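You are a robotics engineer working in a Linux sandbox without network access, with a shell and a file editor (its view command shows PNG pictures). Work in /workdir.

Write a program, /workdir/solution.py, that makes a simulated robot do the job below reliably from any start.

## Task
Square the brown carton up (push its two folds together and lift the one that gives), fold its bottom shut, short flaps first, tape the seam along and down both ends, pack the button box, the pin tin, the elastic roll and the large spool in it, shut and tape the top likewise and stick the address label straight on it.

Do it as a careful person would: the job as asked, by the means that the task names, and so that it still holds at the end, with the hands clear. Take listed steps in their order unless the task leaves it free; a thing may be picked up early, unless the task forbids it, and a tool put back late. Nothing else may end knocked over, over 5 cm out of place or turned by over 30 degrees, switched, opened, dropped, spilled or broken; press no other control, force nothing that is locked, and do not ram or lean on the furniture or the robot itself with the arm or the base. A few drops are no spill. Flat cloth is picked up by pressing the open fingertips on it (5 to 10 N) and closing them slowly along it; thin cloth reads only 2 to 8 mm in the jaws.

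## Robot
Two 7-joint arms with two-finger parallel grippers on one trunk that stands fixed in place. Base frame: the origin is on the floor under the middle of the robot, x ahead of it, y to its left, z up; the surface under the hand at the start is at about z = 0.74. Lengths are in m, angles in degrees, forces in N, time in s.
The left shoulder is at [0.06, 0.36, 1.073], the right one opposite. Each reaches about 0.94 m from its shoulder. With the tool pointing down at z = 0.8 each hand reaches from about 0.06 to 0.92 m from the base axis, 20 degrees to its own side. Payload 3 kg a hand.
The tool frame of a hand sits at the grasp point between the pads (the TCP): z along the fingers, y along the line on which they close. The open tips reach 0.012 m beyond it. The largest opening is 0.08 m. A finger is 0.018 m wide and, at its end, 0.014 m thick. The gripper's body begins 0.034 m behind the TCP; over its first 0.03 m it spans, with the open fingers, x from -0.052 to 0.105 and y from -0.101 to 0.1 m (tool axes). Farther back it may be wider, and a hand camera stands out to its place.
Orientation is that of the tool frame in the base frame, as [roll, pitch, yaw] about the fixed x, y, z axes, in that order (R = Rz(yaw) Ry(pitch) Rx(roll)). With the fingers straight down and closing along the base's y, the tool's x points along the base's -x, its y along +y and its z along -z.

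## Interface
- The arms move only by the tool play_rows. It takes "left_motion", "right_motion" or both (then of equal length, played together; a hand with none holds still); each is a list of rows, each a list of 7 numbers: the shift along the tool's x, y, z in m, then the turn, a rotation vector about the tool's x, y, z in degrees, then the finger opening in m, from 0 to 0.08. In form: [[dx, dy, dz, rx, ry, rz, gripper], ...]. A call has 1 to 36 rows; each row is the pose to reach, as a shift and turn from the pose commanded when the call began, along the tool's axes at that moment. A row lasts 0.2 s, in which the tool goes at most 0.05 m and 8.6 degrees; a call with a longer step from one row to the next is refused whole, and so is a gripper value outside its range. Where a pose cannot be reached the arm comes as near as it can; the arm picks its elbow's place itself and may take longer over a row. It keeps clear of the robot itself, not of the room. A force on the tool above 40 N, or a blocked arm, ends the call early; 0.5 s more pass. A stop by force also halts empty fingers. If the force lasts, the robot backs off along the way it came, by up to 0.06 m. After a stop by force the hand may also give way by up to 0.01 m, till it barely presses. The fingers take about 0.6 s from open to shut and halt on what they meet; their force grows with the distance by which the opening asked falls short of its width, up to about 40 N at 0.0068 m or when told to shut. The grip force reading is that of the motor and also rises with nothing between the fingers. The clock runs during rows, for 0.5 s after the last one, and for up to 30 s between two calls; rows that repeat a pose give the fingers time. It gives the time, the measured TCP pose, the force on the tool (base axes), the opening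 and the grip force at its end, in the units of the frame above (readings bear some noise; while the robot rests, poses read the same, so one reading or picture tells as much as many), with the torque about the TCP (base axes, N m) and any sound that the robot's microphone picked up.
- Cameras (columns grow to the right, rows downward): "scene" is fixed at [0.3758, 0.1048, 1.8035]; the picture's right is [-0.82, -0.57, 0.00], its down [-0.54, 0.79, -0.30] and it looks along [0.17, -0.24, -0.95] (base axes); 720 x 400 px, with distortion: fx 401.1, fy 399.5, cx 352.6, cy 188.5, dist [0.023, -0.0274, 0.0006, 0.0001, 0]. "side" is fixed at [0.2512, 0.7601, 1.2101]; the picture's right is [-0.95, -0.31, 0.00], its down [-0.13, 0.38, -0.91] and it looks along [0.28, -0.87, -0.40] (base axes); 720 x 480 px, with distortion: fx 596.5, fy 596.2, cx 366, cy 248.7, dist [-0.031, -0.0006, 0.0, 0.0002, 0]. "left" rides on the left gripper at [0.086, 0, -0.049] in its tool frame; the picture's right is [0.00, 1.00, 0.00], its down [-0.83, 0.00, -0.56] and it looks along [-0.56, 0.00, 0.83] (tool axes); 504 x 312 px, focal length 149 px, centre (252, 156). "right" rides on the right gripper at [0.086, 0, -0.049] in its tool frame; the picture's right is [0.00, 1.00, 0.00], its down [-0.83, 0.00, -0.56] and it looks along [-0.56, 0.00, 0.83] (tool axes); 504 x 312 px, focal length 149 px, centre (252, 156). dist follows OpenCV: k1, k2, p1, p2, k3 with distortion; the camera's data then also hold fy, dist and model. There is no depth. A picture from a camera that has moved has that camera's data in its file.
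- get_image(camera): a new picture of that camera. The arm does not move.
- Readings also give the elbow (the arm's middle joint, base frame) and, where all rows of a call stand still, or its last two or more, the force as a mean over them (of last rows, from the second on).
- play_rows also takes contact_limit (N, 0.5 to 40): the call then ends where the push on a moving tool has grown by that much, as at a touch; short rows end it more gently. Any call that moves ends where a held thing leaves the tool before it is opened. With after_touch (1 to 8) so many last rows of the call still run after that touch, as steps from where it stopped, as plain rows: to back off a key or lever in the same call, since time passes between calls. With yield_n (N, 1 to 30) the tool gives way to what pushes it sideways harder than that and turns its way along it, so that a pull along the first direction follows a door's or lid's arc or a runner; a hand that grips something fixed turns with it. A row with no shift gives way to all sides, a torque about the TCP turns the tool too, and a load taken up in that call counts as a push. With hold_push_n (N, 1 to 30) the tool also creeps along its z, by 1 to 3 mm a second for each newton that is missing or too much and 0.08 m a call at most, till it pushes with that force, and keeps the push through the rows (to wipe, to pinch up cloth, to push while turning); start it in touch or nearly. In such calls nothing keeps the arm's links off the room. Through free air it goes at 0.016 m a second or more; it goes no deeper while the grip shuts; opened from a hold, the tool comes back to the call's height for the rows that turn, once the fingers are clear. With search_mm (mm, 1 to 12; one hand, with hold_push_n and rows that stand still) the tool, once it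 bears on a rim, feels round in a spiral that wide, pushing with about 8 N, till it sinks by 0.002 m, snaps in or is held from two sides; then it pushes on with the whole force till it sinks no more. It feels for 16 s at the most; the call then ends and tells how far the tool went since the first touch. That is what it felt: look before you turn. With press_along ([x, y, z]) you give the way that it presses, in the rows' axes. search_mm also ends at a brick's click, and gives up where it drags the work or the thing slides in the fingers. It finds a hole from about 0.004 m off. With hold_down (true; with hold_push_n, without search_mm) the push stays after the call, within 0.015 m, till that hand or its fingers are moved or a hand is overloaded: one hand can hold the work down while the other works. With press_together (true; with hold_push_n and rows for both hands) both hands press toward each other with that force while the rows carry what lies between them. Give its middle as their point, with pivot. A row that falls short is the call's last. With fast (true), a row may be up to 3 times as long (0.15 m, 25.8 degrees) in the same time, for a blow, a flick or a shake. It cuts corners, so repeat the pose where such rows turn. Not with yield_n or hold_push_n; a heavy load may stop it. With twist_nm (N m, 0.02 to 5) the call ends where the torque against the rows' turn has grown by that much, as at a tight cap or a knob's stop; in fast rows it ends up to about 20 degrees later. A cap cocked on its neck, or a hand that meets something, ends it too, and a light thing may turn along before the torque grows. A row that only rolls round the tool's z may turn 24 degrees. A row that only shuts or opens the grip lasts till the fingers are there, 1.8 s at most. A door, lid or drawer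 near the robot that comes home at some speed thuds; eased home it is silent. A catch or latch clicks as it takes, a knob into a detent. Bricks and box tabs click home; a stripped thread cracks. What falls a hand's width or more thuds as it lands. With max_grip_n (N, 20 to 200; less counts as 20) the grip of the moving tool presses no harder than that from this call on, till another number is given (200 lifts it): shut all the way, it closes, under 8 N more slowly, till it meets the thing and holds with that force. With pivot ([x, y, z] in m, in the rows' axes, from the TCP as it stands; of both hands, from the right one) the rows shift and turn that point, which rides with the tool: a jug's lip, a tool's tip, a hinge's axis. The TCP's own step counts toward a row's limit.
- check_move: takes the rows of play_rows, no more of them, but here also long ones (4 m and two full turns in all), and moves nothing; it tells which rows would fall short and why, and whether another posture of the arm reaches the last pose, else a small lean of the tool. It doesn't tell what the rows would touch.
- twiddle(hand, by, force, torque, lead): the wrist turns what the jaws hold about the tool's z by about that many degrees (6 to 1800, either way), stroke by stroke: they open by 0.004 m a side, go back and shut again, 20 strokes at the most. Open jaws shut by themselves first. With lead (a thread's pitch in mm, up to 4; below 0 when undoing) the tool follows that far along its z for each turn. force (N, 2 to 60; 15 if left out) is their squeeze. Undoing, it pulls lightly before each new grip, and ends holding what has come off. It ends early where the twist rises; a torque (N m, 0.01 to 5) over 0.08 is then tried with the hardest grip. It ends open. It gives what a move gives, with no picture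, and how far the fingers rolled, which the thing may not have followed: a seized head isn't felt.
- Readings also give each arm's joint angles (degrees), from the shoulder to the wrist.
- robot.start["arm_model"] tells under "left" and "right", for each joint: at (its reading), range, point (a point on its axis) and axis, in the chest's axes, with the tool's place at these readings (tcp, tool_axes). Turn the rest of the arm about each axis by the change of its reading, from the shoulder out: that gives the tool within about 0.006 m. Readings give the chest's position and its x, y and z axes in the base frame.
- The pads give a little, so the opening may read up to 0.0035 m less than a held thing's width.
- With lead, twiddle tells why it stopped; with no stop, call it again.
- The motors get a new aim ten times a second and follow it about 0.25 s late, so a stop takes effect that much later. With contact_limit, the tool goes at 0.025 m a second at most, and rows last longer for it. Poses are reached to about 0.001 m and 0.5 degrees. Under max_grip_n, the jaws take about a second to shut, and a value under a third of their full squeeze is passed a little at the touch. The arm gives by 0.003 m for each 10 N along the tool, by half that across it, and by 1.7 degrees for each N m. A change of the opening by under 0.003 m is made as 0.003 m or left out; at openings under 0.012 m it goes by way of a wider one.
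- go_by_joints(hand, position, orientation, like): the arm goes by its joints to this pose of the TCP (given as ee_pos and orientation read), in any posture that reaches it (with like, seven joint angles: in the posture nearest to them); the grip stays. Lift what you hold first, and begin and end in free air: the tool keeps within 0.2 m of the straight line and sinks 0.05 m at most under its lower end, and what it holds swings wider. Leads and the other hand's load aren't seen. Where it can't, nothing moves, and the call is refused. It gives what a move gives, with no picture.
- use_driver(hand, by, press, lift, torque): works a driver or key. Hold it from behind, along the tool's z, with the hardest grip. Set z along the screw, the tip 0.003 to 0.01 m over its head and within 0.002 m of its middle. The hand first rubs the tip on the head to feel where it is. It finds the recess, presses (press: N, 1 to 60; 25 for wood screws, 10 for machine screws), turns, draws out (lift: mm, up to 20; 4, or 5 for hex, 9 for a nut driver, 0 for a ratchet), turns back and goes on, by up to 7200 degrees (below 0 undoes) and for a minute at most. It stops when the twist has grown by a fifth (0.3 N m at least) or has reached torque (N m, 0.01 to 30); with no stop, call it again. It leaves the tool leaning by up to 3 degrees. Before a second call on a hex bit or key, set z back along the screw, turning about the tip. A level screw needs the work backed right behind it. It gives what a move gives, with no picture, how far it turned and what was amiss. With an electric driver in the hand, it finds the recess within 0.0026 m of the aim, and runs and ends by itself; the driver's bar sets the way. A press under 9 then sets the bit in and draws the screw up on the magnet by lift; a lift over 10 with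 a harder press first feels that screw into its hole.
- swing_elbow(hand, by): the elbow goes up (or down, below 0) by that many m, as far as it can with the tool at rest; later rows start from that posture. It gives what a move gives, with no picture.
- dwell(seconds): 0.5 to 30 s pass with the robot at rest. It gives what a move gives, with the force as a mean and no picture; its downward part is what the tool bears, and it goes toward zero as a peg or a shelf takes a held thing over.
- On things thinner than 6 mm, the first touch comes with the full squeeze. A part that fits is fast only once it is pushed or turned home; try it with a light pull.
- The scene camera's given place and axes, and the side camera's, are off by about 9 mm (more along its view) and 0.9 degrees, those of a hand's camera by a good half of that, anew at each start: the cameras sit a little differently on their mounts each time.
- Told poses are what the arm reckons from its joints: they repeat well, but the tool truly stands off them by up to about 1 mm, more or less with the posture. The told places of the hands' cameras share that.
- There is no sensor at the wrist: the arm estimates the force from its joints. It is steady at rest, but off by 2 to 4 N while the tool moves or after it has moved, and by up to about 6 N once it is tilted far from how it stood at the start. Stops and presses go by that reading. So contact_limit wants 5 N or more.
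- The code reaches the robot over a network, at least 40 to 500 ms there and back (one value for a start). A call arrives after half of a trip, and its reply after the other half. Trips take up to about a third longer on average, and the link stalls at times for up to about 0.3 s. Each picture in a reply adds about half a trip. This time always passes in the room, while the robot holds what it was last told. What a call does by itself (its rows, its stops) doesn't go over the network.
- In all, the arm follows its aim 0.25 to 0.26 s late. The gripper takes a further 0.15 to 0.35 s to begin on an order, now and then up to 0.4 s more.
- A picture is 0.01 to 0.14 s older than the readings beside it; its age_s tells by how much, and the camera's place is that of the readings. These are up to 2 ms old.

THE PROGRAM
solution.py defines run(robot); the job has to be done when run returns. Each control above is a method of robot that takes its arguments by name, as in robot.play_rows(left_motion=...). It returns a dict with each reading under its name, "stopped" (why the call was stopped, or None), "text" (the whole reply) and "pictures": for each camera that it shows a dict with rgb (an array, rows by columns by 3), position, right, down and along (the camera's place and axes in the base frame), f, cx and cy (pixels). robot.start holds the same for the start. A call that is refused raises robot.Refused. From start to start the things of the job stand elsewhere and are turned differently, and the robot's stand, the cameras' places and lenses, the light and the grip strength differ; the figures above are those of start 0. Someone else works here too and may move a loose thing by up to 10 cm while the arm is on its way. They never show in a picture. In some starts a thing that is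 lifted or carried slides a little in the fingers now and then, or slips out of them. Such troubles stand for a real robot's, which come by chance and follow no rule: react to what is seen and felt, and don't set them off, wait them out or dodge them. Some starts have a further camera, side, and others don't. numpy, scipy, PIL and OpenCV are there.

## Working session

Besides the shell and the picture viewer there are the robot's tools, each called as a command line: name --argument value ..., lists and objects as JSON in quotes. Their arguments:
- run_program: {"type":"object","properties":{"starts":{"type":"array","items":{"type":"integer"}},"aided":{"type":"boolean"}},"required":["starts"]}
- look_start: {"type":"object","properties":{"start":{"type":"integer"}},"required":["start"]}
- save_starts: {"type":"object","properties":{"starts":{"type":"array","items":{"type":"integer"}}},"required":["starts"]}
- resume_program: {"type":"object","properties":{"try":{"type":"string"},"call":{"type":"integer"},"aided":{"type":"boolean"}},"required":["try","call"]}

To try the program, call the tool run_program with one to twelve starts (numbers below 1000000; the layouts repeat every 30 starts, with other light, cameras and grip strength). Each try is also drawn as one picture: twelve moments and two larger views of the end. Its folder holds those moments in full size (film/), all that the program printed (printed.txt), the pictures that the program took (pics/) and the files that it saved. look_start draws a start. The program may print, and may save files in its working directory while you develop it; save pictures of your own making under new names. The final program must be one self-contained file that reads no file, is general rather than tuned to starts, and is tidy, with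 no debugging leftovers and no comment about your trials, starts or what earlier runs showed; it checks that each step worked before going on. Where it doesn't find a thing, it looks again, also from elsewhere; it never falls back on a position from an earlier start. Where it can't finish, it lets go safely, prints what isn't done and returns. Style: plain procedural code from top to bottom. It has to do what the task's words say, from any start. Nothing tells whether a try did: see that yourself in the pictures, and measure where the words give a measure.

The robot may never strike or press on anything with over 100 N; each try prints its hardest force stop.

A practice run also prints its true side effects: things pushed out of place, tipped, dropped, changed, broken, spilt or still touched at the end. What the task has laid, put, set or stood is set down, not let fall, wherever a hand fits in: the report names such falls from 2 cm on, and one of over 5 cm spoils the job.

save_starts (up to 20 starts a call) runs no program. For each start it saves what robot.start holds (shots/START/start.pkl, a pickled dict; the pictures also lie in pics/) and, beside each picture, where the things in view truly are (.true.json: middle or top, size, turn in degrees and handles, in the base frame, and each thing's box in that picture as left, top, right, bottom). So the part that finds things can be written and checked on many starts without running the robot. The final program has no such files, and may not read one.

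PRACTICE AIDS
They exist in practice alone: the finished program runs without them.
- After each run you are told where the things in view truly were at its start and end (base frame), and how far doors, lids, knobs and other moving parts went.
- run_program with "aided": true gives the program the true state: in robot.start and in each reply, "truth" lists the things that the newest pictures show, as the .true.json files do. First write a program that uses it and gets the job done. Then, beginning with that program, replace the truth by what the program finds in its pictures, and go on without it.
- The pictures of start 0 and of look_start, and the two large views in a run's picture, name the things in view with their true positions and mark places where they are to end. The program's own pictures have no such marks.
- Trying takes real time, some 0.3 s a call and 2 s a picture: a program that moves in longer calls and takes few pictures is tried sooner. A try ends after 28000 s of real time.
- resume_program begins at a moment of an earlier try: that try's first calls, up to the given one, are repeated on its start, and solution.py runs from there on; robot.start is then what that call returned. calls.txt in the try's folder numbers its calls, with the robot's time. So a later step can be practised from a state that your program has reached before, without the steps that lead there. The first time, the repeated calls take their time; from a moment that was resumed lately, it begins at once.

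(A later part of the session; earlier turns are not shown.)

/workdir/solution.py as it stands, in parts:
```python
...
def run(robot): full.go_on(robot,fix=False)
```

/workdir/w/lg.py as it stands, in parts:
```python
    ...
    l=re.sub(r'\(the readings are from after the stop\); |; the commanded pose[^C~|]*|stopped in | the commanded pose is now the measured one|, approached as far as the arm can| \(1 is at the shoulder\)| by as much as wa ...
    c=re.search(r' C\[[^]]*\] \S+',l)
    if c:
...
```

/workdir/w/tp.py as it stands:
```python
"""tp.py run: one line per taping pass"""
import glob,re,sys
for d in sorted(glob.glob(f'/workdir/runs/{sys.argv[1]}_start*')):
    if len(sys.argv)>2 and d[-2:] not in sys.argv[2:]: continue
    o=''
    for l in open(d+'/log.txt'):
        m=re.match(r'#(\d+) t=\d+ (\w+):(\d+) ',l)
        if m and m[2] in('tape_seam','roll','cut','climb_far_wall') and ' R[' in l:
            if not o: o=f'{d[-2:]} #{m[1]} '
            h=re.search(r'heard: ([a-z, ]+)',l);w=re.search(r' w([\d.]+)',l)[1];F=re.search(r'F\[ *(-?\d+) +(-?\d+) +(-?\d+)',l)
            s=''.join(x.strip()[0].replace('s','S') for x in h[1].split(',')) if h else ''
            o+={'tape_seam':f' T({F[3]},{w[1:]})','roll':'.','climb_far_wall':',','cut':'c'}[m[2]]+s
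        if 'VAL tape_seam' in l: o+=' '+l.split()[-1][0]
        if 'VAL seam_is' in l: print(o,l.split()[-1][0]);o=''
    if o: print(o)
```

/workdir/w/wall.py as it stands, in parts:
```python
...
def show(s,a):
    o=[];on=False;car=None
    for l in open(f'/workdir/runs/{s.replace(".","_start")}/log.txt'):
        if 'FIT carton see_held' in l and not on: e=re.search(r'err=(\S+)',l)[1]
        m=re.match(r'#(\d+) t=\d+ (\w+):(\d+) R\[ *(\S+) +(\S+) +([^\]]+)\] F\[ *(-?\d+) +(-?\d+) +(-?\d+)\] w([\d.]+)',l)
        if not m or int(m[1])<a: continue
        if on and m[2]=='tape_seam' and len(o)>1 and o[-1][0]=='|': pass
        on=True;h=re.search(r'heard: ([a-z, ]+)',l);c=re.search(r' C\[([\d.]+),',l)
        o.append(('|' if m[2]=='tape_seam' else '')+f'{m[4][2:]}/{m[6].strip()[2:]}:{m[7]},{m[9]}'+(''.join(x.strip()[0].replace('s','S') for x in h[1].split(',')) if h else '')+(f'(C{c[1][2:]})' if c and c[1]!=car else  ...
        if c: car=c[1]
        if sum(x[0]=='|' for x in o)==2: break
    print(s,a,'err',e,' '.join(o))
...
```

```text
truly, at the start (base frame, m): brown carton middle [0.651, -0.278, 0.742], turned -44.0 degrees; button box middle [0.596, 0.052, 0.76], turned -87.0 degrees; brown carton inside top [0.62, -0.31, 0.813], turned -44.0 degrees; pin tin middle [0.596, -0.052, 0.758], turned -95.0 degrees; elastic roll middle [0.684, 0.052, 0.76], turned -90.0 degrees; large spool middle [0.684, -0.052, 0.776], turned -90.0 degrees; address label middle [0.834, -0.014, 0.815], turned -104.0 degrees; notions board middle [0.64, 0.0, 0.744], turned -90.0 degrees; brown carton left bottom flap middle [0.572, -0.316, 0.748], turned to 0.0 degrees (shut 90.0, open 0.0); brown carton front bottom flap middle [0.591, -0.34, 0.742], turned to 0.0 degrees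 (shut 90.0, open 0.0); brown carton left wall middle [0.629, -0.257, 0.748], turned to 2.0 degrees (shut 90.0, open 0.0); brown carton back bottom flap middle [0.692, -0.437, 0.751], turned to 0.0 degrees (shut 90.0, open 0.0); brown carton back wall middle [0.752, -0.375, 0.751], turned to 178.0 degrees (shut 90.0, open 0.0); brown carton left top flap middle [0.687, -0.197, 0.748], turned to 0.0 degrees (shut 90.0, open 0.0); brown carton front top flap middle [0.711, -0.215, 0.742], turned to 0.0 degrees (shut 90.0, open 0.0); red tape gun middle [0.678, -0.623, 0.769], turned 11.0 degrees
truly, at the end (base frame, m): brown carton middle [0.643, -0.181, 0.792], turned -11.0 degrees; button box middle [0.681, -0.275, 0.759], turned 170.0 degrees; brown carton inside top [0.63, -0.251, 0.748], turned -11.0 degrees; pin tin middle [0.57, -0.256, 0.757], turned 168.0 degrees; elastic roll middle [0.633, -0.225, 0.755], turned -56.0 degrees; large spool middle [0.619, -0.279, 0.771], turned -99.0 degrees; address label middle [0.636, -0.254, 0.845], turned -100.0 degrees; red tape gun middle [0.679, -0.622, 0.769], turned 12.0 degrees; notions board middle [0.64, 0.0, 0.744], turned -90.0 degrees; brown carton back top flap middle [0.623, -0.287, 0.843], turned to 90.2 degrees (shut 90.0, open 0.0); brown carton front top flap middle [0.636, -0.216, 0.843], turned to 90.3 degrees (shut 90.0, open 0.0); brown carton back wall middle [0.616, -0.322, 0.792], turned to 90.2 degrees (shut 90.0, open 0.0); brown carton left top flap middle [0.565, -0.239, 0.839], turned to 90.0 degrees (shut 90.0, open 0.0); brown carton right top flap middle [0.695, -0.264, 0.839], turned to 90.0 degrees (shut 90.0, open 0.0); brown carton left wall middle [0.53, -0.232, 0.792], turned to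 89.8 degrees (shut 90.0, open 0.0); grey cardigan middle [0.845, 0.209, 0.768], its own corners (two of the hem, then the upper outer ends) [[0.853, 0.283, 0.743], [0.915, 0.13, 0.743], [0.844, 0.155, 0.745], [0.788, 0.211, 0.742]], the middle of its top edge [0.903, 0.237, 0.742], 16% lying open
truly, parts that move: brown carton left bottom flap turns from 90 (shut) to 0 (open) degrees: 0 at the start, 0 to 149.2 on the way, 89.7 at the end; brown carton front bottom flap turns from 90 (shut) to 0 (open) degrees: 0 at the start, -0.1 to 90.4 on the way, 90 at the end; brown carton left wall turns from 90 (shut) to 0 (open) degrees: 2 at the start, 2 to 135 on the way, 89.8 at the end; brown carton back bottom flap turns from 90 (shut) to 0 (open) degrees: 0 at the start, -0.4 to 90.4 on the way, 90 at the end; brown carton back wall turns from 90 (shut) to 0 (open) degrees: 178 at the start, 45 to 178 on the way, 90.2 at the end; brown carton left top flap turns from 90 (shut) to 0 (open) degrees: 0 at the start, 0 to 143.8 on the way, 90 at the end; brown carton front top flap turns from 90 (shut) to 0 (open) degrees: 0 at the start, -152 to 90.3 on the way, 90.3 at the end; brown carton back top flap turns from 90 (shut) to 0 (open) degrees: 0 at the start, -151.4 to 90.3 on the way, 90.2 at the end
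cps {1: 15, 2: 61, 3: 74, 4: 125, 5: 180, 6: 201, 7: 287, 8: 321, 9: 372, 10: 426, 11: 476} t=986

start 99: the program ran to its end; ended at 69 s after 36 calls; force stops 1, the hardest at 40 N; side effects: none; picture: runs/104_start99/film.png
truly, at the start (base frame, m): brown carton middle [0.658, -0.248, 0.742], turned -107.0 degrees; button box middle [0.596, 0.102, 0.76], turned -87.0 degrees; brown carton inside top [0.615, -0.235, 0.813], turned -107.0 degrees; pin tin middle [0.596, -0.002, 0.758], turned -95.0 degrees; elastic roll middle [0.684, 0.102, 0.76], turned -90.0 degrees; large spool middle [0.684, -0.002, 0.776], turned -90.0 degrees; address label middle [0.833, 0.016, 0.815], turned -76.0 degrees; brown carton back bottom flap middle [0.534, -0.356, 0.751], turned to 0.0 degrees (shut 90.0, open 0.0); brown carton back wall middle [0.617, -0.382, 0.751], turned to 178.0 degrees (shut 90.0, open 0.0); notions board middle [0.64, 0.05, 0.744], turned -90.0 degrees; brown carton right bottom flap middle [0.529, -0.386, 0.744], turned to -0.0 degrees (shut 90.0, open 0.0); brown carton front bottom flap middle [0.575, -0.223, 0.742], turned to 0.0 degrees (shut 90.0, open 0.0); brown carton left bottom flap middle [0.588, -0.195, 0.748], turned to 0.0 degrees (shut 90.0, open 0.0); brown carton left wall middle [0.667, -0.219, 0.748], turned to 2.0 degrees (shut 90.0, open 0.0); brown carton back top flap middle [0.699, -0.407, 0.751], turned to 0.0 degrees (shut 90.0, open 0.0); grey cardigan middle [0.845, 0.259, 0.768], its own corners (two of the hem, then the upper outer ends) [[0.853, 0.333, 0.743], [0.915, 0.18, 0.743], [0.844, 0.205, 0.745], [0.788, 0.261, 0.742]], the middle of its top edge [0.903, 0.287, 0.742], 16% lying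 open
truly, at the end (base frame, m): brown carton middle [0.6, -0.198, 0.742], turned -92.0 degrees; button box middle [0.596, 0.102, 0.76], turned -87.0 degrees; brown carton inside top [0.556, -0.196, 0.813], turned -92.0 degrees; pin tin middle [0.596, -0.002, 0.758], turned -95.0 degrees; elastic roll middle [0.684, 0.102, 0.76], turned -90.0 degrees; large spool middle [0.684, -0.002, 0.776], turned -90.0 degrees; address label middle [0.833, 0.016, 0.815], turned -76.0 degrees; brown carton left wall middle [0.601, -0.168, 0.748], turned to 2.0 degrees (shut 90.0, open 0.0); brown carton right wall middle [0.595, -0.368, 0.744], turned to 2.0 degrees (shut 90.0, open 0.0); brown carton left bottom flap middle [0.519, -0.165, 0.748], turned to 0.0 degrees (shut 90.0, open 0.0); brown carton right top flap middle [0.677, -0.37, 0.744], turned to -0.0 degrees (shut 90.0, open 0.0); brown carton back wall middle [0.596, -0.337, 0.751], turned to 178.0 degrees (shut 90.0, open 0.0); brown carton left top flap middle [0.684, -0.17, 0.748], turned to 0.0 degrees (shut 90.0, open 0.0); brown carton right bottom flap middle [0.513, -0.365, 0.744], turned to -0.0 degrees (shut 90.0, open 0.0); notions board middle [0.64, 0.05, 0.744], turned -90.0 degrees; brown carton front bottom flap middle [0.514, -0.195, 0.742], turned to 0.1 degrees (shut 90.0, open 0.0)
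truly, parts that move: brown carton back bottom flap turns from 90 (shut) to 0 (open) degrees: 0 at the start, 0 to 0 on the way, 0 at the end; brown carton back wall turns from 90 (shut) to 0 (open) degrees: 178 at the start, 178 to 178 on the way, 178 at the end; brown carton right bottom flap turns from 90 (shut) to 0 (open) degrees: -0 at the start, -0 to -0 on the way, -0 at the end; brown carton front bottom flap turns from 90 (shut) to 0 (open) degrees: 0 at the start, 0 to 0.1 on the way, 0.1 at the end; brown carton left bottom flap turns from 90 (shut) to 0 (open) degrees: 0 at the start, 0 to 0 on the way, 0 at the end; brown carton left wall turns from 90 (shut) to 0 (open) degrees: 2 at the start, 2 to 2 on the way, 2 at the end; brown carton back top flap turns from 90 (shut) to 0 (open) degrees: 0 at the start, 0 to 0 on the way, 0 at the end; brown carton front top flap turns from 90 (shut) to 0 (open) degrees: 0 at the start, 0 to 0.1 on the way, 0.1 at the end
TROUBLE in squaring the carton up call 34 : stopped in row 4 (left hand): the force on the tool passed its limit at 40 N (the readings are from after the stop); the commanded pose is now the measured one ['open_carton:1686', 'square_up:1012', 'both:220']
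cps {1: 15} t=68

start 103: the program ran to its end; ended at 686 s after 296 calls; force stops 0; side effects: button box was let fall 4 cm into its place; pin tin was let fall 4 cm into its place; elastic roll was let fall 2 cm into its place; picture: runs/104_start103/film.png
truly, at the start (base frame, m): brown carton middle [0.558, -0.079, 0.742], turned -99.0 degrees; button box middle [0.446, 0.252, 0.76], turned -87.0 degrees; brown carton inside top [0.514, -0.072, 0.813], turned -99.0 degrees; pin tin middle [0.446, 0.148, 0.758], turned -95.0 degrees; elastic roll middle [0.534, 0.252, 0.76], turned -90.0 degrees; large spool middle [0.534, 0.148, 0.776], turned -90.0 degrees; address label middle [0.642, 0.158, 0.815], turned -90.0 degrees; label feeder middle [0.668, 0.158, 0.777], turned -90.0 degrees; notions board middle [0.49, 0.2, 0.744], turned -90.0 degrees; grey cardigan middle [0.695, 0.409, 0.768], its own corners (two of the hem, then the upper outer ends) [[0.703, 0.483, 0.743], [0.765, 0.33, 0.743], [0.694, 0.354, 0.745], [0.638, 0.411, 0.742]], the middle of its top edge [0.753, 0.436, 0.742], 16% lying open; brown carton left wall middle [0.562, -0.05, 0.748], turned to 2.0 degrees (shut 90.0, open 0.0); brown carton left bottom flap middle [0.481, -0.037, 0.748], turned to 0.0 degrees (shut 90.0, open 0.0); brown carton front bottom flap middle [0.472, -0.066, 0.742], turned to 0.0 degrees (shut 90.0, open 0.0); brown carton back wall middle [0.535, -0.218, 0.751], turned to 178.0 degrees (shut 90.0, open 0.0); brown carton left top flap middle [0.644, -0.063, 0.748], turned to 0.0 degrees (shut 90.0, open 0.0); brown carton front top flap middle [0.643, -0.093, 0.742], turned to 0.0 degrees (shut 90.0, open 0.0)
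truly, at the end (base frame, m): brown carton middle [0.452, -0.082, 0.792], turned 1.0 degrees; button box middle [0.514, -0.137, 0.759], turned 3.0 degrees; brown carton inside top [0.453, -0.154, 0.748], turned 1.0 degrees; pin tin middle [0.396, -0.137, 0.757], turned -176.0 degrees; elastic roll middle [0.454, -0.174, 0.758], turned -88.0 degrees; large spool middle [0.453, -0.121, 0.772], turned -89.0 degrees; address label middle [0.642, 0.158, 0.815], turned -90.0 degrees; brown carton front top flap middle [0.451, -0.047, 0.851], turned to -76.8 degrees (shut 90.0, open 0.0); brown carton right top flap middle [0.558, -0.152, 0.875], turned to -0.0 degrees (shut 90.0, open 0.0); brown carton right wall middle [0.558, -0.152, 0.793], turned to 87.3 degrees (shut 90.0, open 0.0); brown carton front bottom flap middle [0.453, -0.118, 0.742], turned to 90.1 degrees (shut 90.0, open 0.0); brown carton left top flap middle [0.355, -0.156, 0.875], turned to 0.2 degrees (shut 90.0, open 0.0); brown carton right bottom flap middle [0.523, -0.154, 0.746], turned to 89.8 degrees (shut 90.0, open 0.0); brown carton back top flap middle [0.461, -0.233, 0.879], turned to -11.8 degrees (shut 90.0, open 0.0); brown carton left wall middle [0.355, -0.156, 0.793], turned to 87.3 degrees (shut 90.0, open 0.0); brown carton left bottom flap middle [0.39, -0.154, 0.746], turned to 89.8 degrees (shut 90.0, open 0.0)
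truly, parts that move: brown carton left wall turns from 90 (shut) to 0 (open) degrees: 2 at the start, 2 to 133.6 on the way, 87.3 at the end; brown carton left bottom flap turns from 90 (shut) to 0 (open) degrees: 0 at the start, 0 to 152.9 on the way, 89.8 at the end; brown carton front bottom flap turns from 90 (shut) to 0 (open) degrees: 0 at the start, -0.2 to 90.3 on the way, 90.1 at the end; brown carton back wall turns from 90 (shut) to 0 (open) degrees: 178 at the start, 46.4 to 178 on the way, 92.7 at the end; brown carton left top flap turns from 90 (shut) to 0 (open) degrees: 0 at the start, 0 to 0.3 on the way, 0.2 at the end; brown carton front top flap turns from 90 (shut) to 0 (open) degrees: 0 at the start, -162.5 to 1.5 on the way, -76.8 at the end; brown carton back bottom flap turns from 90 (shut) to 0 (open) degrees: 0 at the start, -0.2 to 90.4 on the way, 89.8 at the end; brown carton back top flap turns from 90 (shut) to 0 (open) degrees: 0 at the start, -141.6 to 24.7 on the way, -11.8 at the end
TROUBLE in standing its flaps up call 294 : the long flap is not between the fingers ['stand_flaps_up:1769', 'raise_long_flap:1495']
cps {1: 15, 2: 48, 3: 61, 4: 115, 5: 165, 6: 186, 7: 279} t=685

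start 106: the program ran to its end; ended at 682 s after 299 calls; force stops 0; side effects: button box was let fall 4 cm into its place; pin tin was let fall 4 cm into its place; elastic roll was let fall 4 cm into its place; picture: runs/104_start106/film.png
truly, at the start (base frame, m): brown carton middle [0.622, -0.071, 0.742], turned -116.0 degrees; button box middle [0.612, 0.222, 0.76], turned 171.0 degrees; brown carton inside top [0.582, -0.051, 0.813], turned -116.0 degrees; pin tin middle [0.511, 0.244, 0.758], turned 163.0 degrees; elastic roll middle [0.593, 0.136, 0.76], turned 168.0 degrees; large spool middle [0.492, 0.159, 0.776], turned 168.0 degrees; address label middle [0.725, 0.176, 0.815], turned -95.0 degrees; notions board middle [0.552, 0.19, 0.744], turned 168.0 degrees; brown carton back top flap middle [0.639, -0.234, 0.751], turned to 0.0 degrees (shut 90.0, open 0.0); label feeder middle [0.751, 0.174, 0.777], turned -95.0 degrees; brown carton back wall middle [0.561, -0.197, 0.751], turned to 178.0 degrees (shut 90.0, open 0.0); red tape gun middle [0.626, -0.417, 0.769], turned 9.0 degrees; grey cardigan middle [0.745, 0.409, 0.768], its own corners (two of the hem, then the upper outer ends) [[0.753, 0.483, 0.743], [0.815, 0.33, 0.743], [0.744, 0.355, 0.745], [0.688, 0.411, 0.742]], the middle of its top edge [0.802, 0.437, 0.742], 16% lying open; brown carton front top flap middle [0.699, -0.108, 0.742], turned to 0.0 degrees (shut 90.0, open 0.0); brown carton left top flap middle [0.709, -0.079, 0.748], turned to 0.0 degrees (shut 90.0, open 0.0); brown carton back bottom flap middle [0.483, -0.159, 0.751], turned to 0.0 degrees (shut 90.0, open 0.0)
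truly, at the end (base frame, m): brown carton middle [0.5, -0.121, 0.792], turned 1.0 degrees; button box middle [0.562, -0.173, 0.759], turned -177.0 degrees; brown carton inside top [0.502, -0.193, 0.748], turned 1.0 degrees; pin tin middle [0.442, -0.175, 0.757], turned -177.0 degrees; elastic roll middle [0.501, -0.21, 0.756], turned 126.0 degrees; large spool middle [0.5, -0.163, 0.772], turned 170.0 degrees; address label middle [0.725, 0.176, 0.815], turned -95.0 degrees; brown carton front top flap middle [0.5, -0.086, 0.854], turned to -72.6 degrees (shut 90.0, open 0.0); brown carton right top flap middle [0.606, -0.19, 0.875], turned to -0.1 degrees (shut 90.0, open 0.0); brown carton left top flap middle [0.402, -0.194, 0.875], turned to 0.0 degrees (shut 90.0, open 0.0); brown carton back top flap middle [0.507, -0.271, 0.879], turned to -11.6 degrees (shut 90.0, open 0.0); brown carton front bottom flap middle [0.501, -0.157, 0.742], turned to 90.1 degrees (shut 90.0, open 0.0); brown carton right wall middle [0.606, -0.19, 0.793], turned to 88.2 degrees (shut 90.0, open 0.0); brown carton left wall middle [0.402, -0.195, 0.793], turned to 88.2 degrees (shut 90.0, open 0.0); brown carton back wall middle [0.507, -0.264, 0.793], turned to 91.8 degrees (shut 90.0, open 0.0); brown carton right bottom flap middle [0.57, -0.192, 0.746], turned to 89.7 degrees (shut 90.0, open 0.0)
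truly, parts that move: brown carton back top flap turns from 90 (shut) to 0 (open) degrees: 0 at the start, -142.5 to 25.1 on the way, -11.6 at the end; brown carton back wall turns from 90 (shut) to 0 (open) degrees: 178 at the start, 45 to 178 on the way, 91.8 at the end; brown carton front top flap turns from 90 (shut) to 0 (open) degrees: 0 at the start, -162.4 to 1.4 on the way, -72.6 at the end; brown carton left top flap turns from 90 (shut) to 0 (open) degrees: 0 at the start, 0 to 0 on the way, 0 at the end; brown carton back bottom flap turns from 90 (shut) to 0 (open) degrees: 0 at the start, -0.2 to 90.4 on the way, 89.8 at the end; brown carton right bottom flap turns from 90 (shut) to 0 (open) degrees: -0 at the start, -0 to 150.3 on the way, 89.7 at the end; brown carton left bottom flap turns from 90 (shut) to 0 (open) degrees: 0 at the start, 0 to 155.2 on the way, 89.7 at the end; brown carton front bottom flap turns from 90 (shut) to 0 (open) degrees: 0 at the start, 0 to 90.3 on the way, 90.1 at the end
TROUBLE in standing its flaps up call 297 : the long flap is not between the fingers ['stand_flaps_up:1771', 'swing_to:1701', 'swing_round:1203']
cps {1: 15, 2: 48, 3: 61, 4: 113, 5: 165, 6: 186, 7: 269} t=681

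start 79: the program ran to its end; ended at 120 s after 67 calls; force stops 1, the hardest at 40 N; side effects: none; picture: runs/104_start79/film.png
truly, at the start (base frame, m): brown carton middle [0.636, -0.137, 0.742], turned -84.0 degrees; button box middle [0.596, 0.202, 0.76], turned -87.0 degrees; brown carton inside top [0.591, -0.141, 0.813], turned -84.0 degrees; pin tin middle [0.596, 0.098, 0.758], turned -95.0 degrees; elastic roll middle [0.684, 0.202, 0.76], turned -90.0 degrees; large spool middle [0.684, 0.098, 0.776], turned -90.0 degrees; address label middle [0.833, 0.18, 0.815], turned -116.0 degrees; brown carton back bottom flap middle [0.564, -0.284, 0.751], turned to 0.0 degrees (shut 90.0, open 0.0); brown carton front bottom flap middle [0.55, -0.145, 0.742], turned to 0.0 degrees (shut 90.0, open 0.0); brown carton back wall middle [0.65, -0.276, 0.751], turned to 178.0 degrees (shut 90.0, open 0.0); brown carton left bottom flap middle [0.551, -0.115, 0.748], turned to 0.0 degrees (shut 90.0, open 0.0); brown carton left wall middle [0.633, -0.107, 0.748], turned to 2.0 degrees (shut 90.0, open 0.0); notions board middle [0.64, 0.15, 0.744], turned -90.0 degrees; brown carton right bottom flap middle [0.571, -0.314, 0.744], turned to -0.0 degrees (shut 90.0, open 0.0); brown carton right wall middle [0.653, -0.306, 0.744], turned to 2.0 degrees (shut 90.0, open 0.0); brown carton back top flap middle [0.736, -0.267, 0.751], turned to 0.0 degrees (shut 90.0, open 0.0)
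truly, at the end (base frame, m): brown carton middle [0.627, -0.104, 0.742], turned -99.0 degrees; button box middle [0.596, 0.202, 0.76], turned -87.0 degrees; brown carton inside top [0.583, -0.097, 0.813], turned -99.0 degrees; pin tin middle [0.596, 0.098, 0.758], turned -95.0 degrees; elastic roll middle [0.684, 0.202, 0.76], turned -90.0 degrees; large spool middle [0.684, 0.098, 0.776], turned -90.0 degrees; address label middle [0.833, 0.18, 0.815], turned -116.0 degrees; brown carton left bottom flap middle [0.553, -0.049, 0.784], turned to 0.0 degrees (shut 90.0, open 0.0); brown carton left wall middle [0.634, -0.062, 0.784], turned to 33.5 degrees (shut 90.0, open 0.0); brown carton back bottom flap middle [0.524, -0.206, 0.822], turned to 0.9 degrees (shut 90.0, open 0.0); brown carton right bottom flap middle [0.521, -0.249, 0.781], turned to -0.1 degrees (shut 90.0, open 0.0); brown carton back wall middle [0.609, -0.22, 0.823], turned to 146.5 degrees (shut 90.0, open 0.0); brown carton right wall middle [0.602, -0.262, 0.781], turned to 33.5 degrees (shut 90.0, open 0.0); brown carton front bottom flap middle [0.542, -0.091, 0.742], turned to 0.1 degrees (shut 90.0, open 0.0); notions board middle [0.64, 0.15, 0.744], turned -90.0 degrees; brown carton back top flap middle [0.694, -0.233, 0.823], turned to 0.0 degrees (shut 90.0, open 0.0)
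truly, parts that move: brown carton back bottom flap turns from 90 (shut) to 0 (open) degrees: 0 at the start, 0 to 0.9 on the way, 0.9 at the end; brown carton front bottom flap turns from 90 (shut) to 0 (open) degrees: 0 at the start, 0 to 0.1 on the way, 0.1 at the end; brown carton back wall turns from 90 (shut) to 0 (open) degrees: 178 at the start, 85.5 to 178 on the way, 146.5 at the end; brown carton left bottom flap turns from 90 (shut) to 0 (open) degrees: 0 at the start, 0 to 0 on the way, 0 at the end; brown carton left wall turns from 90 (shut) to 0 (open) degrees: 2 at the start, 2 to 94.5 on the way, 33.5 at the end; brown carton right bottom flap turns from 90 (shut) to 0 (open) degrees: -0 at the start, -0.1 to -0 on the way, -0.1 at the end; brown carton right wall turns from 90 (shut) to 0 (open) degrees: 2 at the start, 2 to 94.5 on the way, 33.5 at the end; brown carton back top flap turns from 90 (shut) to 0 (open) degrees: 0 at the start, 0 to 0 on the way, 0 at the end
TROUBLE in turning it bottom up call 65 : the carton does not look as it should ['turn_bottom_up:1696', 'see_carton:846']
cps {1: 15, 2: 49} t=119

start 88: the program ran to its end; ended at 1144 s after 476 calls; force stops 1, the hardest at 40 N; side effects: np label is still touched; button box was let fall 4 cm into its place; pin tin was let fall 3 cm into its place; elastic roll was let fall 4 cm into its place; picture: runs/104_start88/film.png
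truly, at the start (base frame, m): brown carton middle [0.474, -0.131, 0.742], turned -70.0 degrees; button box middle [0.396, 0.202, 0.76], turned -87.0 degrees; brown carton inside top [0.432, -0.146, 0.813], turned -70.0 degrees; pin tin middle [0.396, 0.098, 0.758], turned -95.0 degrees; elastic roll middle [0.484, 0.202, 0.76], turned -90.0 degrees; large spool middle [0.484, 0.098, 0.776], turned -90.0 degrees; address label middle [0.609, 0.158, 0.815], turned -123.0 degrees; brown carton back wall middle [0.522, -0.262, 0.751], turned to 178.0 degrees (shut 90.0, open 0.0); brown carton back top flap middle [0.603, -0.233, 0.751], turned to 0.0 degrees (shut 90.0, open 0.0); brown carton left wall middle [0.464, -0.103, 0.748], turned to 2.0 degrees (shut 90.0, open 0.0); brown carton front top flap middle [0.555, -0.101, 0.742], turned to 0.0 degrees (shut 90.0, open 0.0); brown carton left top flap middle [0.541, -0.074, 0.748], turned to 0.0 degrees (shut 90.0, open 0.0); brown carton back bottom flap middle [0.441, -0.292, 0.751], turned to 0.0 degrees (shut 90.0, open 0.0); brown carton front bottom flap middle [0.393, -0.16, 0.742], turned to 0.0 degrees (shut 90.0, open 0.0); brown carton left bottom flap middle [0.386, -0.131, 0.748], turned to 0.0 degrees (shut 90.0, open 0.0); red tape gun middle [0.499, -0.436, 0.769], turned -5.0 degrees
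truly, at the end (base frame, m): brown carton middle [0.522, -0.137, 0.792], turned 15.0 degrees; button box middle [0.597, -0.179, 0.759], turned 16.0 degrees; brown carton inside top [0.54, -0.207, 0.748], turned 15.0 degrees; pin tin middle [0.482, -0.21, 0.757], turned -166.0 degrees; elastic roll middle [0.546, -0.235, 0.756], turned -74.0 degrees; large spool middle [0.537, -0.185, 0.772], turned -76.0 degrees; address label middle [0.611, 0.157, 0.827], turned -123.0 degrees; label feeder middle [0.63, 0.144, 0.777], turned -123.0 degrees; notions board middle [0.44, 0.15, 0.744], turned -90.0 degrees; grey cardigan middle [0.645, 0.359, 0.768], its own corners (two of the hem, then the upper outer ends) [[0.653, 0.433, 0.743], [0.715, 0.28, 0.743], [0.644, 0.305, 0.745], [0.588, 0.361, 0.742]], the middle of its top edge [0.702, 0.387, 0.742], 16% lying open; small neck band middle [0.85, 0.148, 0.742], its own corners [[0.815, 0.068, 0.741], [0.881, 0.068, 0.741], [0.884, 0.069, 0.742], [0.818, 0.068, 0.743]], 56% lying open; red tape gun middle [0.514, -0.442, 0.769], turned -7.0 degrees; brown carton front top flap middle [0.531, -0.172, 0.843], turned to 90.3 degrees (shut 90.0, open 0.0); orange shorts middle [0.625, -0.694, 0.782], its own corners (two of the hem, then the upper outer ends) [[0.577, -0.667, 0.741], [0.612, -0.751, 0.741], [0.663, -0.719, 0.744], [0.662, -0.669, 0.741]], the middle of its top edge [0.699, -0.675, 0.742], 19% lying open; brown carton front bottom flap middle [0.531, -0.172, 0.742], turned to 90.0 degrees (shut 90.0, open 0.0); brown carton right wall middle [0.64, -0.181, 0.792], turned to 88.8 degrees (shut 90.0, open 0.0)
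truly, parts that move: brown carton back wall turns from 90 (shut) to 0 (open) degrees: 178 at the start, 45.5 to 178 on the way, 91.2 at the end; brown carton back top flap turns from 90 (shut) to 0 (open) degrees: 0 at the start, -152.2 to 90.3 on the way, 90.2 at the end; brown carton left wall turns from 90 (shut) to 0 (open) degrees: 2 at the start, 2 to 134.5 on the way, 88.8 at the end; brown carton front top flap turns from 90 (shut) to 0 (open) degrees: 0 at the start, -150.3 to 90.3 on the way, 90.3 at the end; brown carton left top flap turns from 90 (shut) to 0 (open) degrees: 0 at the start, 0 to 145.5 on the way, 90 at the end; brown carton back bottom flap turns from 90 (shut) to 0 (open) degrees: 0 at the start, -0.3 to 90.4 on the way, 90 at the end; brown carton front bottom flap turns from 90 (shut) to 0 (open) degrees: 0 at the start, -0.3 to 90.3 on the way, 90 at the end; brown carton left bottom flap turns from 90 (shut) to 0 (open) degrees: 0 at the start, 0 to 155.5 on the way, 89.7 at the end
TROUBLE in labelling call 474 : stopped in row 2 (left hand): the force on the tool passed its limit at 40 N (the readings are from after the stop); the commanded pose is now the measured one ['stick_label:1775', 'take_label:1621', 'go:211']
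cps {1: 15, 2: 48, 3: 61, 4: 114, 5: 227, 6: 248, 7: 331, 8: 365, 9: 417, 10: 464} t=1143

start 102: the program ran to its end; ended at 976 s after 495 calls; force stops 0; side effects: button box was let fall 4 cm into its place; pin tin was let fall 4 cm into its place; elastic roll was let fall 4 cm into its place; picture: runs/104_start102/film.png
truly, at the start (base frame, m): brown carton middle [0.714, -0.152, 0.742], turned -109.0 degrees; button box middle [0.596, 0.152, 0.76], turned -87.0 degrees; brown carton inside top [0.672, -0.137, 0.813], turned -109.0 degrees; pin tin middle [0.596, 0.048, 0.758], turned -95.0 degrees; elastic roll middle [0.684, 0.152, 0.76], turned -90.0 degrees; large spool middle [0.684, 0.048, 0.776], turned -90.0 degrees; address label middle [0.819, 0.07, 0.815], turned -90.0 degrees; brown carton back bottom flap middle [0.587, -0.256, 0.751], turned to 0.0 degrees (shut 90.0, open 0.0); brown carton right bottom flap middle [0.58, -0.286, 0.744], turned to -0.0 degrees (shut 90.0, open 0.0); brown carton front bottom flap middle [0.632, -0.124, 0.742], turned to 0.0 degrees (shut 90.0, open 0.0); brown carton back wall middle [0.668, -0.284, 0.751], turned to 178.0 degrees (shut 90.0, open 0.0); brown carton left bottom flap middle [0.646, -0.097, 0.748], turned to 0.0 degrees (shut 90.0, open 0.0); brown carton left wall middle [0.724, -0.123, 0.748], turned to 2.0 degrees (shut 90.0, open 0.0); notions board middle [0.64, 0.1, 0.744], turned -90.0 degrees; brown carton back top flap middle [0.75, -0.312, 0.751], turned to 0.0 degrees (shut 90.0, open 0.0); grey cardigan middle [0.845, 0.309, 0.768], its own corners (two of the hem, then the upper outer ends) [[0.853, 0.383, 0.743], [0.915, 0.23, 0.743], [0.844, 0.255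, 0.745], [0.788, 0.311, 0.742]], the middle of its top edge [0.902, 0.337, 0.742], 16% lying open
truly, at the end (base frame, m): brown carton middle [0.631, -0.132, 0.792], turned -5.0 degrees; button box middle [0.685, -0.199, 0.759], turned 177.0 degrees; brown carton inside top [0.625, -0.203, 0.748], turned -5.0 degrees; pin tin middle [0.564, -0.187, 0.757], turned 174.0 degrees; elastic roll middle [0.622, -0.226, 0.755], turned -101.0 degrees; large spool middle [0.626, -0.179, 0.771], turned -52.0 degrees; address label middle [0.625, -0.202, 0.845], turned -94.0 degrees; notions board middle [0.64, 0.1, 0.744], turned -90.0 degrees; red tape gun middle [0.712, -0.519, 0.769], turned 10.0 degrees; brown carton front top flap middle [0.628, -0.167, 0.843], turned to 90.3 degrees (shut 90.0, open 0.0); brown carton back top flap middle [0.623, -0.239, 0.843], turned to 90.2 degrees (shut 90.0, open 0.0); brown carton back wall middle [0.62, -0.275, 0.792], turned to 90.9 degrees (shut 90.0, open 0.0); brown carton left top flap middle [0.56, -0.197, 0.839], turned to 90.0 degrees (shut 90.0, open 0.0); label feeder middle [0.844, 0.07, 0.777], turned -90.0 degrees; brown carton right top flap middle [0.692, -0.21, 0.839], turned to 90.0 degrees (shut 90.0, open 0.0); brown carton left wall middle [0.524, -0.194, 0.792], turned to 89.1 degrees (shut 90.0, open 0.0)
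truly, parts that move: brown carton back bottom flap turns from 90 (shut) to 0 (open) degrees: 0 at the start, -0.6 to 90.4 on the way, 90 at the end; brown carton right bottom flap turns from 90 (shut) to 0 (open) degrees: -0 at the start, -0 to 148.9 on the way, 89.7 at the end; brown carton front bottom flap turns from 90 (shut) to 0 (open) degrees: 0 at the start, -0.1 to 90.3 on the way, 90 at the end; brown carton back wall turns from 90 (shut) to 0 (open) degrees: 178 at the start, 46 to 178 on the way, 90.9 at the end; brown carton left bottom flap turns from 90 (shut) to 0 (open) degrees: 0 at the start, 0 to 150.9 on the way, 89.7 at the end; brown carton left wall turns from 90 (shut) to 0 (open) degrees: 2 at the start, 2 to 134 on the way, 89.1 at the end; brown carton back top flap turns from 90 (shut) to 0 (open) degrees: 0 at the start, -152.4 to 90.4 on the way, 90.2 at the end; brown carton front top flap turns from 90 (shut) to 0 (open) degrees: 0 at the start, -150.3 to 90.3 on the way, 90.3 at the end
cps {1: 15, 2: 61, 3: 74, 4: 126, 5: 181, 6: 202, 7: 305, 8: 339, 9: 390, 10: 445, 11: 495} t=976
```

```bash
cd /workdir; cat > w/l2.py <<'E'
"""l2.py run.start a b [flap names]: compact log"""
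import re,sys
s,a,b=sys.argv[1],int(sys.argv[2]),int(sys.argv[3]);keep=sys.argv[4].split(',') if len(sys.argv)>4 else []
n=0
for l in open(f'/workdir/runs/{s.replace(".","_start")}/log.txt'):
    m=re.match(r'#(\d+)',l)
    if m: n=int(m[1])
    if a<=n<=b:
        l=re.sub(r' j\[[^]]*\]| e[01]\.\d+| t=\d+|; the commanded.*?one|\(the readings.*?\)|the force on the tool passed its limit at','',l.rstrip())
        l=re.sub(r' ([BTW][bflr])=(-?\d+)',lambda x:x[0] if x[1] in keep else '',l)
        l=l.replace('0.','.').replace('[ ','[').replace('  ',' ')
        if 'C' not in keep: l=re.sub(r' C\[[^]]*\] \S+','',l)
        if 'g' not in keep: l=re.sub(r' ~.*','',l)
        print(l[:200])
E
python w/tp.py 104 | cut -c1-140; python w/l2.py 104.92 0 15 | grep FIT; python w/l2.py 104.99 31 34 C; grep -h SURVEY runs/104_start{99,79}/log.txt | sed -E 's/(edge [0-9.]+).*\{/\1 {/'; python w/l2.py 104.79 30 52 C,Wl
```

```text
02 #141  T(-4,1.8),,,r,,r,,r T(-5,1.8)r.. T(7,1.8)rrr T(1,2.6)rrrr T(-3,1.8).r.r.r.cccccccS T(-5,3.3) T(-5,3.3) T T
02 #407  T(-4,1.8),,,r,,r,,r T(-3,1.8)......r T(4,1.8)rrr T(0,2.6)rrrrr T(-3,1.8).r.r..rcSr T(-4,2.9)S T(-4,2.2) T T
03 #130  T(-5,1.8),,r,r,r T(-6,1.8)...r T(4,1.8)rrr T(2,1.8)rrr T(-4,1.8).r.r..rcccccS T(-7,1.8) T(-5,1.8) T T
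06 #128  T(-4,1.9),,,r,r,r T(-4,1.9)....r T(5,1.9)rrr T(2,2.2)rrrr T(-4,1.9).r.r..rcccccS T(-3,2.1) T(-5,2.1) T T
48 #148  T(-2,2.0),,,r,,r,,r T(-3,2.0)....r T(8,2.0)rrr T(3,2.6)rrrr T(-2,2.0).r.r..rcccccccS T(-3,3.2) T(-3,3.2) T T
59 #128  T(-6,1.8),,r,r,r T(-7,1.8).... T(2,1.8)rrr T(1,2.2)rrrr T(-6,1.8).r.r..r..ccccccS T(-6,1.8) T(-7,1.8) T T
59 #373  T(-6,1.8),r,r,r T(-6,1.8).....r T(1,1.8)rr T(2,2.2)rrrrr T(-6,1.8).r.r..rcSrSr T(-7,1.8)S T(-7,1.8) T T
88 #129  T(-2,2.0),r,r,r T(0,2.0)r.. T(7,2.0)rrr T(7,2.0)rrrr T(0,3.4)Sr.r.r.........cccccS T(-2,2.7) T(-2,2.7) F T
88 #195  T(0,2.0),r,r,r T(0,2.0)r.. T(6,2.0)rrr T(7,2.3)rrr T(1,3.8)....r.r..cS T(0,2.0) T(0,2.0) T T
88 #433  T(-1,2.0),r,r,r T(-1,2.0)...r T(6,2.0)rr T(6,2.3)rrrrr T(1,2.0).r.r..rcSr T(0,2.0)S T(-2,2.0) T T
90 #129  T(-3,1.8),r,r,r T(-3,1.8)r.... T(9,1.8)rrr T(5,2.0)rrr T(-2,1.8).r..r..r.ccccccS T(-3,1.8) T(-3,1.8) T T
90 #375  T(-1,1.8),r,r,r T(-4,1.8)r...... T(6,1.8)rrr T(6,2.0)rrrr T(-2,1.8).r..r.r.cSr T(-3,1.8)S T(-2,1.8) T T
95 #141  T(-6,1.8),r,r,r T(-5,1.8)r.. T(4,1.8)rrr T(2,2.2)rrrr T(-5,1.8).r.r..rcccccccS T(-7,1.8) T(-6,1.8) T T
95 #392  T(-6,1.8),r,r,r T(-8,1.8)r...... T(4,1.8)rrr T(2,2.2)rrrr T(-4,1.8).r..r..rcSr T(-6,1.8)S T(-6,1.8) T T
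97 #141  T(0,2.0),r,r,r T(-2,2.0)....r T(5,2.0)rrr T(6,2.3)rrrr T(0,2.0)..r.r..r.ccccccS T(-6,2.0) T(-3,2.0) T T
97 #389  T(-5,2.0),r,r,r T(-4,2.0)......r T(6,2.0)rrr T(4,2.0)rrrr T(-3,2.0)...r.r...rcSr T(-7,2.0)S T(-3,2.0) T T
  FIT flat carton find [.668 -.194 13.709] s=.47 err=-9.2,1.9,-.3°
  FIT tape gun find [.716 -.452 11.786] s=.59 err=-8.3,7.2,-1.2°
  FIT label find [.733 -.123 35.092] s=.20 err=-103.0,-229.1,24.1°
  FIT label find [.821 .106 11.233] s=.35 err=-15.3,.5,.2°
  FIT label find [.821 .106 11.233] s=.34 err=-15.3,.5,.2°
#33 square_up:1010 L[.597 -.078 .782] F[0 0 0] w.0/20 R[.598 -.462 .784] F[0 -2 -1] w.0/24 C[.6,-.198,.742] -92/0
#34 square_up:1012 L[.597 -.078 .752] F[0 -2 0] w.0 R[.597 -.462 .754] F[1 0 -1] w.0/24 !! stopped in row 4 (left hand): 40 N C[.6,-.198,.742] -92/0
   SURVEY edge 0.488 {'flat spot': array([ 0.593 , -0.2642,  0.    ]), 'spot': array([ 0.603 , -0.2542,  0.    ]), 'tape spot': array([ 0.6218, -0.2   ,  0.    ])}
   SURVEY edge 0.488 {'flat spot': array([ 0.593, -0.2  ,  0.   ]), 'spot': array([ 0.603, -0.2  ,  0.   ]), 'tape spot': array([ 0.6218, -0.2   ,  0.    ])}
#32 square_up:1010 L[.595 -.014 .783] F[1 2 1] w.0/17 R[.594 -.399 .784] F[-2 -1 0] w.0/17 C[.594,-.134,.742] -90/0 Wl=2
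#33 square_up:1012 L[.595 -.015 .753] F[0 0 3] w.0/17 R[.594 -.398 .754] F[-2 1 1] w.0/17 C[.594,-.134,.742] -90/0 Wl=2
#34 square_up:1015 L[.596 -.021 .753] F[1 11 3] w.0/16 R[.593 -.378 .754] F[0 -13 1] w.0/17 C[.595,-.129,.742] -90/0 Wl=2
#35 square_up:1018 L[.595 -.022 .753] F[2 9 -1] w.0/16 R[.594 -.364 .816] F[-2 -8 1] w.0/17 C[.596,-.132,.742] -90/0 Wl=29
#36 square_up:1022 L[.595 -.089 .761] F[0 7 -5] w.0/16 R[.595 -.342 .89 ] F[-8 -8 24] w.0/17 C[.596,-.203,.748] -90/4 Wl=80
#37 square_up:1025 L[.595 -.072 .763] F[0 6 1] w.0/17 R[.595 -.3 .894] F[-7 -5 23] w.0/17 C[.597,-.202,.742] -90/0 Wl=93
#38 square_up:1028 L[.594 -.052 .777] F[1 0 0] w.0/17 C[.596,-.203,.742] -90/0 Wl=94
#39 square_up:1028 L[.595 -.023 .876] F[2 0 0] w.0/17 C[.596,-.203,.742] -90/0 Wl=94
#40 square_up:1028 L[.595 .001 .926] F[0 1 1] w.0/17 !! stopped in row 4 (right hand): 40 N C[.597,-.142,.742] -89/0 Wl=65
#41 square_up:1029 R[.595 -.237 .863] F[-5 0 0] w.0 !! right hand out of reach, approached as far as the arm can: row 11 (row 11: the arm would meet the other arm; short by .009 m and .0 degrees) C[.5
#42 square_up:1029 R[.596 -.237 .863] F[-5 0 0] w.0 !! right hand out of reach, approached as far as the arm can: row 1 (row 1: the arm would meet the other arm; short by .016 m and .0 degrees) C[.597
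#43 square_up:1030 R[.595 -.236 .864] F[-6 0 0] w.0 !! right hand out of reach, approached as far as the arm can: row 1 (row 1: the arm would meet the other arm; short by .005 m and .0 degrees) C[.597
#44 square_up:1030 R[.595 -.351 .934] F[-4 0 0] w.0 C[.597,-.142,.742] -89/0 Wl=45
#45 rest:822 L[.555 .124 1.079] F[1 0 0] w79.7 R[.553 -.556 1.08 ] F[-5 0 0] w79.9 C[.597,-.142,.742] -89/0 Wl=45
#46 reach:233 L[.555 .124 1.08 ] F[1 -1 1] w79.7 C[.597,-.142,.742] -89/0 Wl=45
#47 reach:233 R[.555 -.555 1.08 ] F[0 0 0] w79.9 C[.597,-.142,.742] -89/0 Wl=45
  FIT carton spot_carton [.597 -.198 .896] s=.30 err=-.6,-5.2,-.1° C[.597,-.142,.742] -89/0 Wl=45
  FIT carton find [.597 -.156 .566] s=.36 err=-1.2,37.0,-.4° C[.597,-.142,.742] -89/0 Wl=45
=== checkpoint 2 49
#50 tip_over:1061 L[.578 -.014 .882] F[1 0 2] w3.5 R[.58 -.299 .88 ] F[0 3 0] w29.5 C[.6,-.137,.742] -91/0 Wl=43
#51 tip_over:1063 L[.577 -.026 .852] F[2 0 4] w3.5 R[.579 -.285 .85 ] F[1 4 1] w29.5 C[.619,-.116,.742] -96/0 Wl=34
#52 tip_over:1064 L[.578 -.043 .851] F[0 2 2] w3.5 R[.58 -.269 .85 ] F[2 2 2] w29.5 C[.627,-.104,.742] -99/0 Wl=34
```

```bash
cd /workdir; python w/l2.py 104.103 178 192 C,Tf,Tb | grep -v "rest:\|reach:" ; python w/l2.py 104.103 276 294 C,Tf,Tb | grep -v "rest:\|reach:" | cut -c1-130; python w/l2.py 104.106 184 189 C,Tf,Tb | grep "FIT\|spread" | cut -c1-170;  python w/l2.py 104.106 270 297 Tf,Tb | grep -v "rest:\|reach:" | tail -13 | cut -c1-110
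```

```text
#178 tip_over:1067 L[.478 -.047 .825] F[-6 6 0] w3.5 R[.481 -.221 .824] F[1 -8 -2] w3.0 C[.459,-.062,.8] -1/90
#179 tip_over:1071 L[.479 -.047 .818] F[-7 6 6] w3.7 R[.481 -.221 .817] F[2 -8 3] w3.0 C[.459,-.062,.792] -1/90
#180 tip_over:1073 L[.478 -.033 .816] F[-3 -5 -1] w3.2 R[.48 -.234 .816] F[-1 1 0] w29.8 C[.459,-.062,.792] -1/90
#181 tip_over:1074 L[.479 .005 .958] F[-5 -5 -1] w3.2 R[.48 -.271 .956] F[-1 -2 -2] w29.8 C[.459,-.062,.792] -1/90
  FIT carton spot_carton [.461 -.134 1.774] s=.58 err=3.6,.0,2.8° C[.459,-.062,.792] -1/90
=== checkpoint 6 186
#187 spread_long_flaps:1469 L[.46 -.081 .948] F[0 -1 0] w.0/34 R[.463 -.186 .95 ] F[-2 0 -2] w.0/33 C[.459,-.062,.792] -1/90
#188 spread_long_flaps:1470 L[.46 -.081 .908] F[1 -1 2] w.0/34 R[.463 -.186 .91 ] F[-2 -1 0] w.0/34 C[.459,-.062,.792] -1/90
#189 spread_long_flaps:1471 L[.46 -.027 .813] F[-1 3 5] w.0/34 R[.465 -.24 .814] F[1 -6 2] w.0/33 C[.457,-.053,.792] 1/90 Tb=-142 Tf=-162
#190 spread_long_flaps:1471 L[.46 -.027 .813] F[-1 3 5] w.0/34 R[.465 -.24 .814] F[1 -6 2] w.0/34 C[.457,-.053,.792] 1/90 Tb=-142 Tf=-162
#191 spread_long_flaps:1472 L[.458 -.012 .99 ] F[0 -1 0] w.0/34 R[.464 -.256 .991] F[0 -2 -1] w.0/34 C[.457,-.056,.792] 1/90 Tb=-83 Tf=-95
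  FIT carton spot_carton [.462 -.13  2.874] s=.49 err=2.9,-3.2,1.9° C[.458,-.055,.792] 1/90 Tb=-82 Tf=-95
=== checkpoint 7 279
#280 stand_flaps_up:1767 L[.419 .45 1.1 ] F[-2 -2 2] w79.9 C[.458,-.055,.792] 1/90 Tb=-82
#281 raise_long_flap:1488 R[.499 -.265 .881] F[1 -1 1] w65.9 C[.458,-.055,.792] 1/90 Tb=-82
#282 raise_long_flap:1489 R[.498 -.244 .846] F[1 -1 0] w65.9 C[.458,-.055,.792] 1/90 Tb=-82
#283 raise_long_flap:1490 R[.498 -.244 .846] F[0 0 1] w39.2 C[.458,-.056,.793] 1/90 Tb=-84
#284 raise_long_flap:1491 R[.498 -.242 .88 ] F[1 -2 -1] w13.2 C[.455,-.058,.792] 2/90 Tb=-52
#285 raise_long_flap:1493 R[.497 -.229 .897] F[-1 -2 -2] w2.9/43 C[.452,-.061,.792] 3/87 Tb=-36
#286 raise_long_flap:1496 R[.495 -.168 .899] F[2 0 0] w3.1/43 C[.451,-.055,.792] 3/87 Tb=25 Tf=-95
#287 raise_long_flap:1497 R[.496 -.209 .905] F[0 -1 -2] w2.9/44 C[.451,-.06,.792] 3/87 Tb=-15
#288 raise_long_flap:1498 R[.496 -.209 .905] F[0 -2 -1] w4.0 C[.451,-.061,.792] 3/90 Tb=-12 Tf=-95
#289 raise_long_flap:1499 R[.497 -.23 1.004] F[1 0 -1] w4.0 C[.451,-.061,.792] 3/90 Tb=-12 Tf=-95
#290 raise_long_flap:1488 R[.485 .008 .881] F[0 -1 -1] w65.9 C[.451,-.061,.792] 3/90 Tb=-12 Tf=-95
#291 raise_long_flap:1489 R[.487 -.013 .846] F[1 0 2] w65.9 C[.451,-.061,.792] 3/90 Tf=-95
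#292 raise_long_flap:1490 R[.486 -.013 .846] F[2 0 2] w39.1 C[.451,-.068,.792] 2/90 Tf=-92
#293 raise_long_flap:1491 R[.486 -.015 .881] F[0 0 -1] w13.2 C[.452,-.082,.792] 1/90 Tb=-12 Tf=-77
#294 raise_long_flap:1493 R[.487 -.028 .897] F[-1 0 -1] w.0/32 C[.452,-.082,.792] 1/90 Tb=-12 Tf=-77
  FIT carton spot_carton [.506 -.128 .577] s=.57 err=3.7,.4,1.6° C[.504,-.056,.792] -1/90
#187 spread_long_flaps:1469 L[.506 -.076 .948] F[0 -1 -1] w.0/21 R[.506 -.18 .95 ] F[-1 0 0] w.0/21 C[.504,-.056,.792] -1/90
#188 spread_long_flaps:1470 L[.507 -.076 .908] F[0 -1 0] w.0/20 R[.506 -.18 .91 ] F[0 0 3] w.0/21 C[.504,-.056,.792] -1/90
#189 spread_long_flaps:1471 L[.506 -.021 .813] F[0 3 1] w.0/21 R[.506 -.234 .814] F[1 -6 3] w.0/21 C[.502,-.048,.792] 0/90 Tb=-142 Tf=-162
#282 raise_long_flap:1490 R[.534 -.005 .846] F[0 2 1] w39.2 Tf=-91
#283 raise_long_flap:1491 R[.534 -.006 .88 ] F[0 2 -2] w13.6 Tb=-12 Tf=-72
#284 raise_long_flap:1493 R[.535 -.02 .897] F[0 2 0] w3.4/27 Tb=-12 Tf=-50
#285 raise_long_flap:1496 R[.537 -.074 .901] F[1 0 0] w.0/21 !! stopped in row 11 (right hand): the held thing
#286 raise_long_flap:1496 R[.537 -.081 .9 ] F[0 0 1] w.0/21 Tb=-12 Tf=-73
#287 raise_long_flap:1497 R[.535 -.041 .905] F[0 2 0] w.0/21 Tb=-12 Tf=-73
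#288 raise_long_flap:1498 R[.535 -.04 .905] F[0 3 0] w4.0 Tb=-12 Tf=-73
#289 raise_long_flap:1499 R[.534 -.019 1.003] F[0 1 0] w4.0 Tb=-12 Tf=-73
  FIT carton spot_carton [.501 -.153 5.897] s=.26 err=-.2,39.8,4.9° Tb=-12 Tf=-73
  FIT carton find [.505 -.191 2.374] s=.53 err=4.0,1.6,1.4° Tb=-12 Tf=-73
#295 swing_round:1199 R[.504 -.121 .961] F[-3 1 -2] w49.9 Tb=-12 Tf=-73
#296 swing_round:1200 R[.504 -.12 .9 ] F[1 2 1] w49.9 Tb=-12 Tf=-73
#297 swing_round:1201 R[.504 -.12 .9 ] F[0 2 1] w.0/21 Tb=-12 Tf=-73
```

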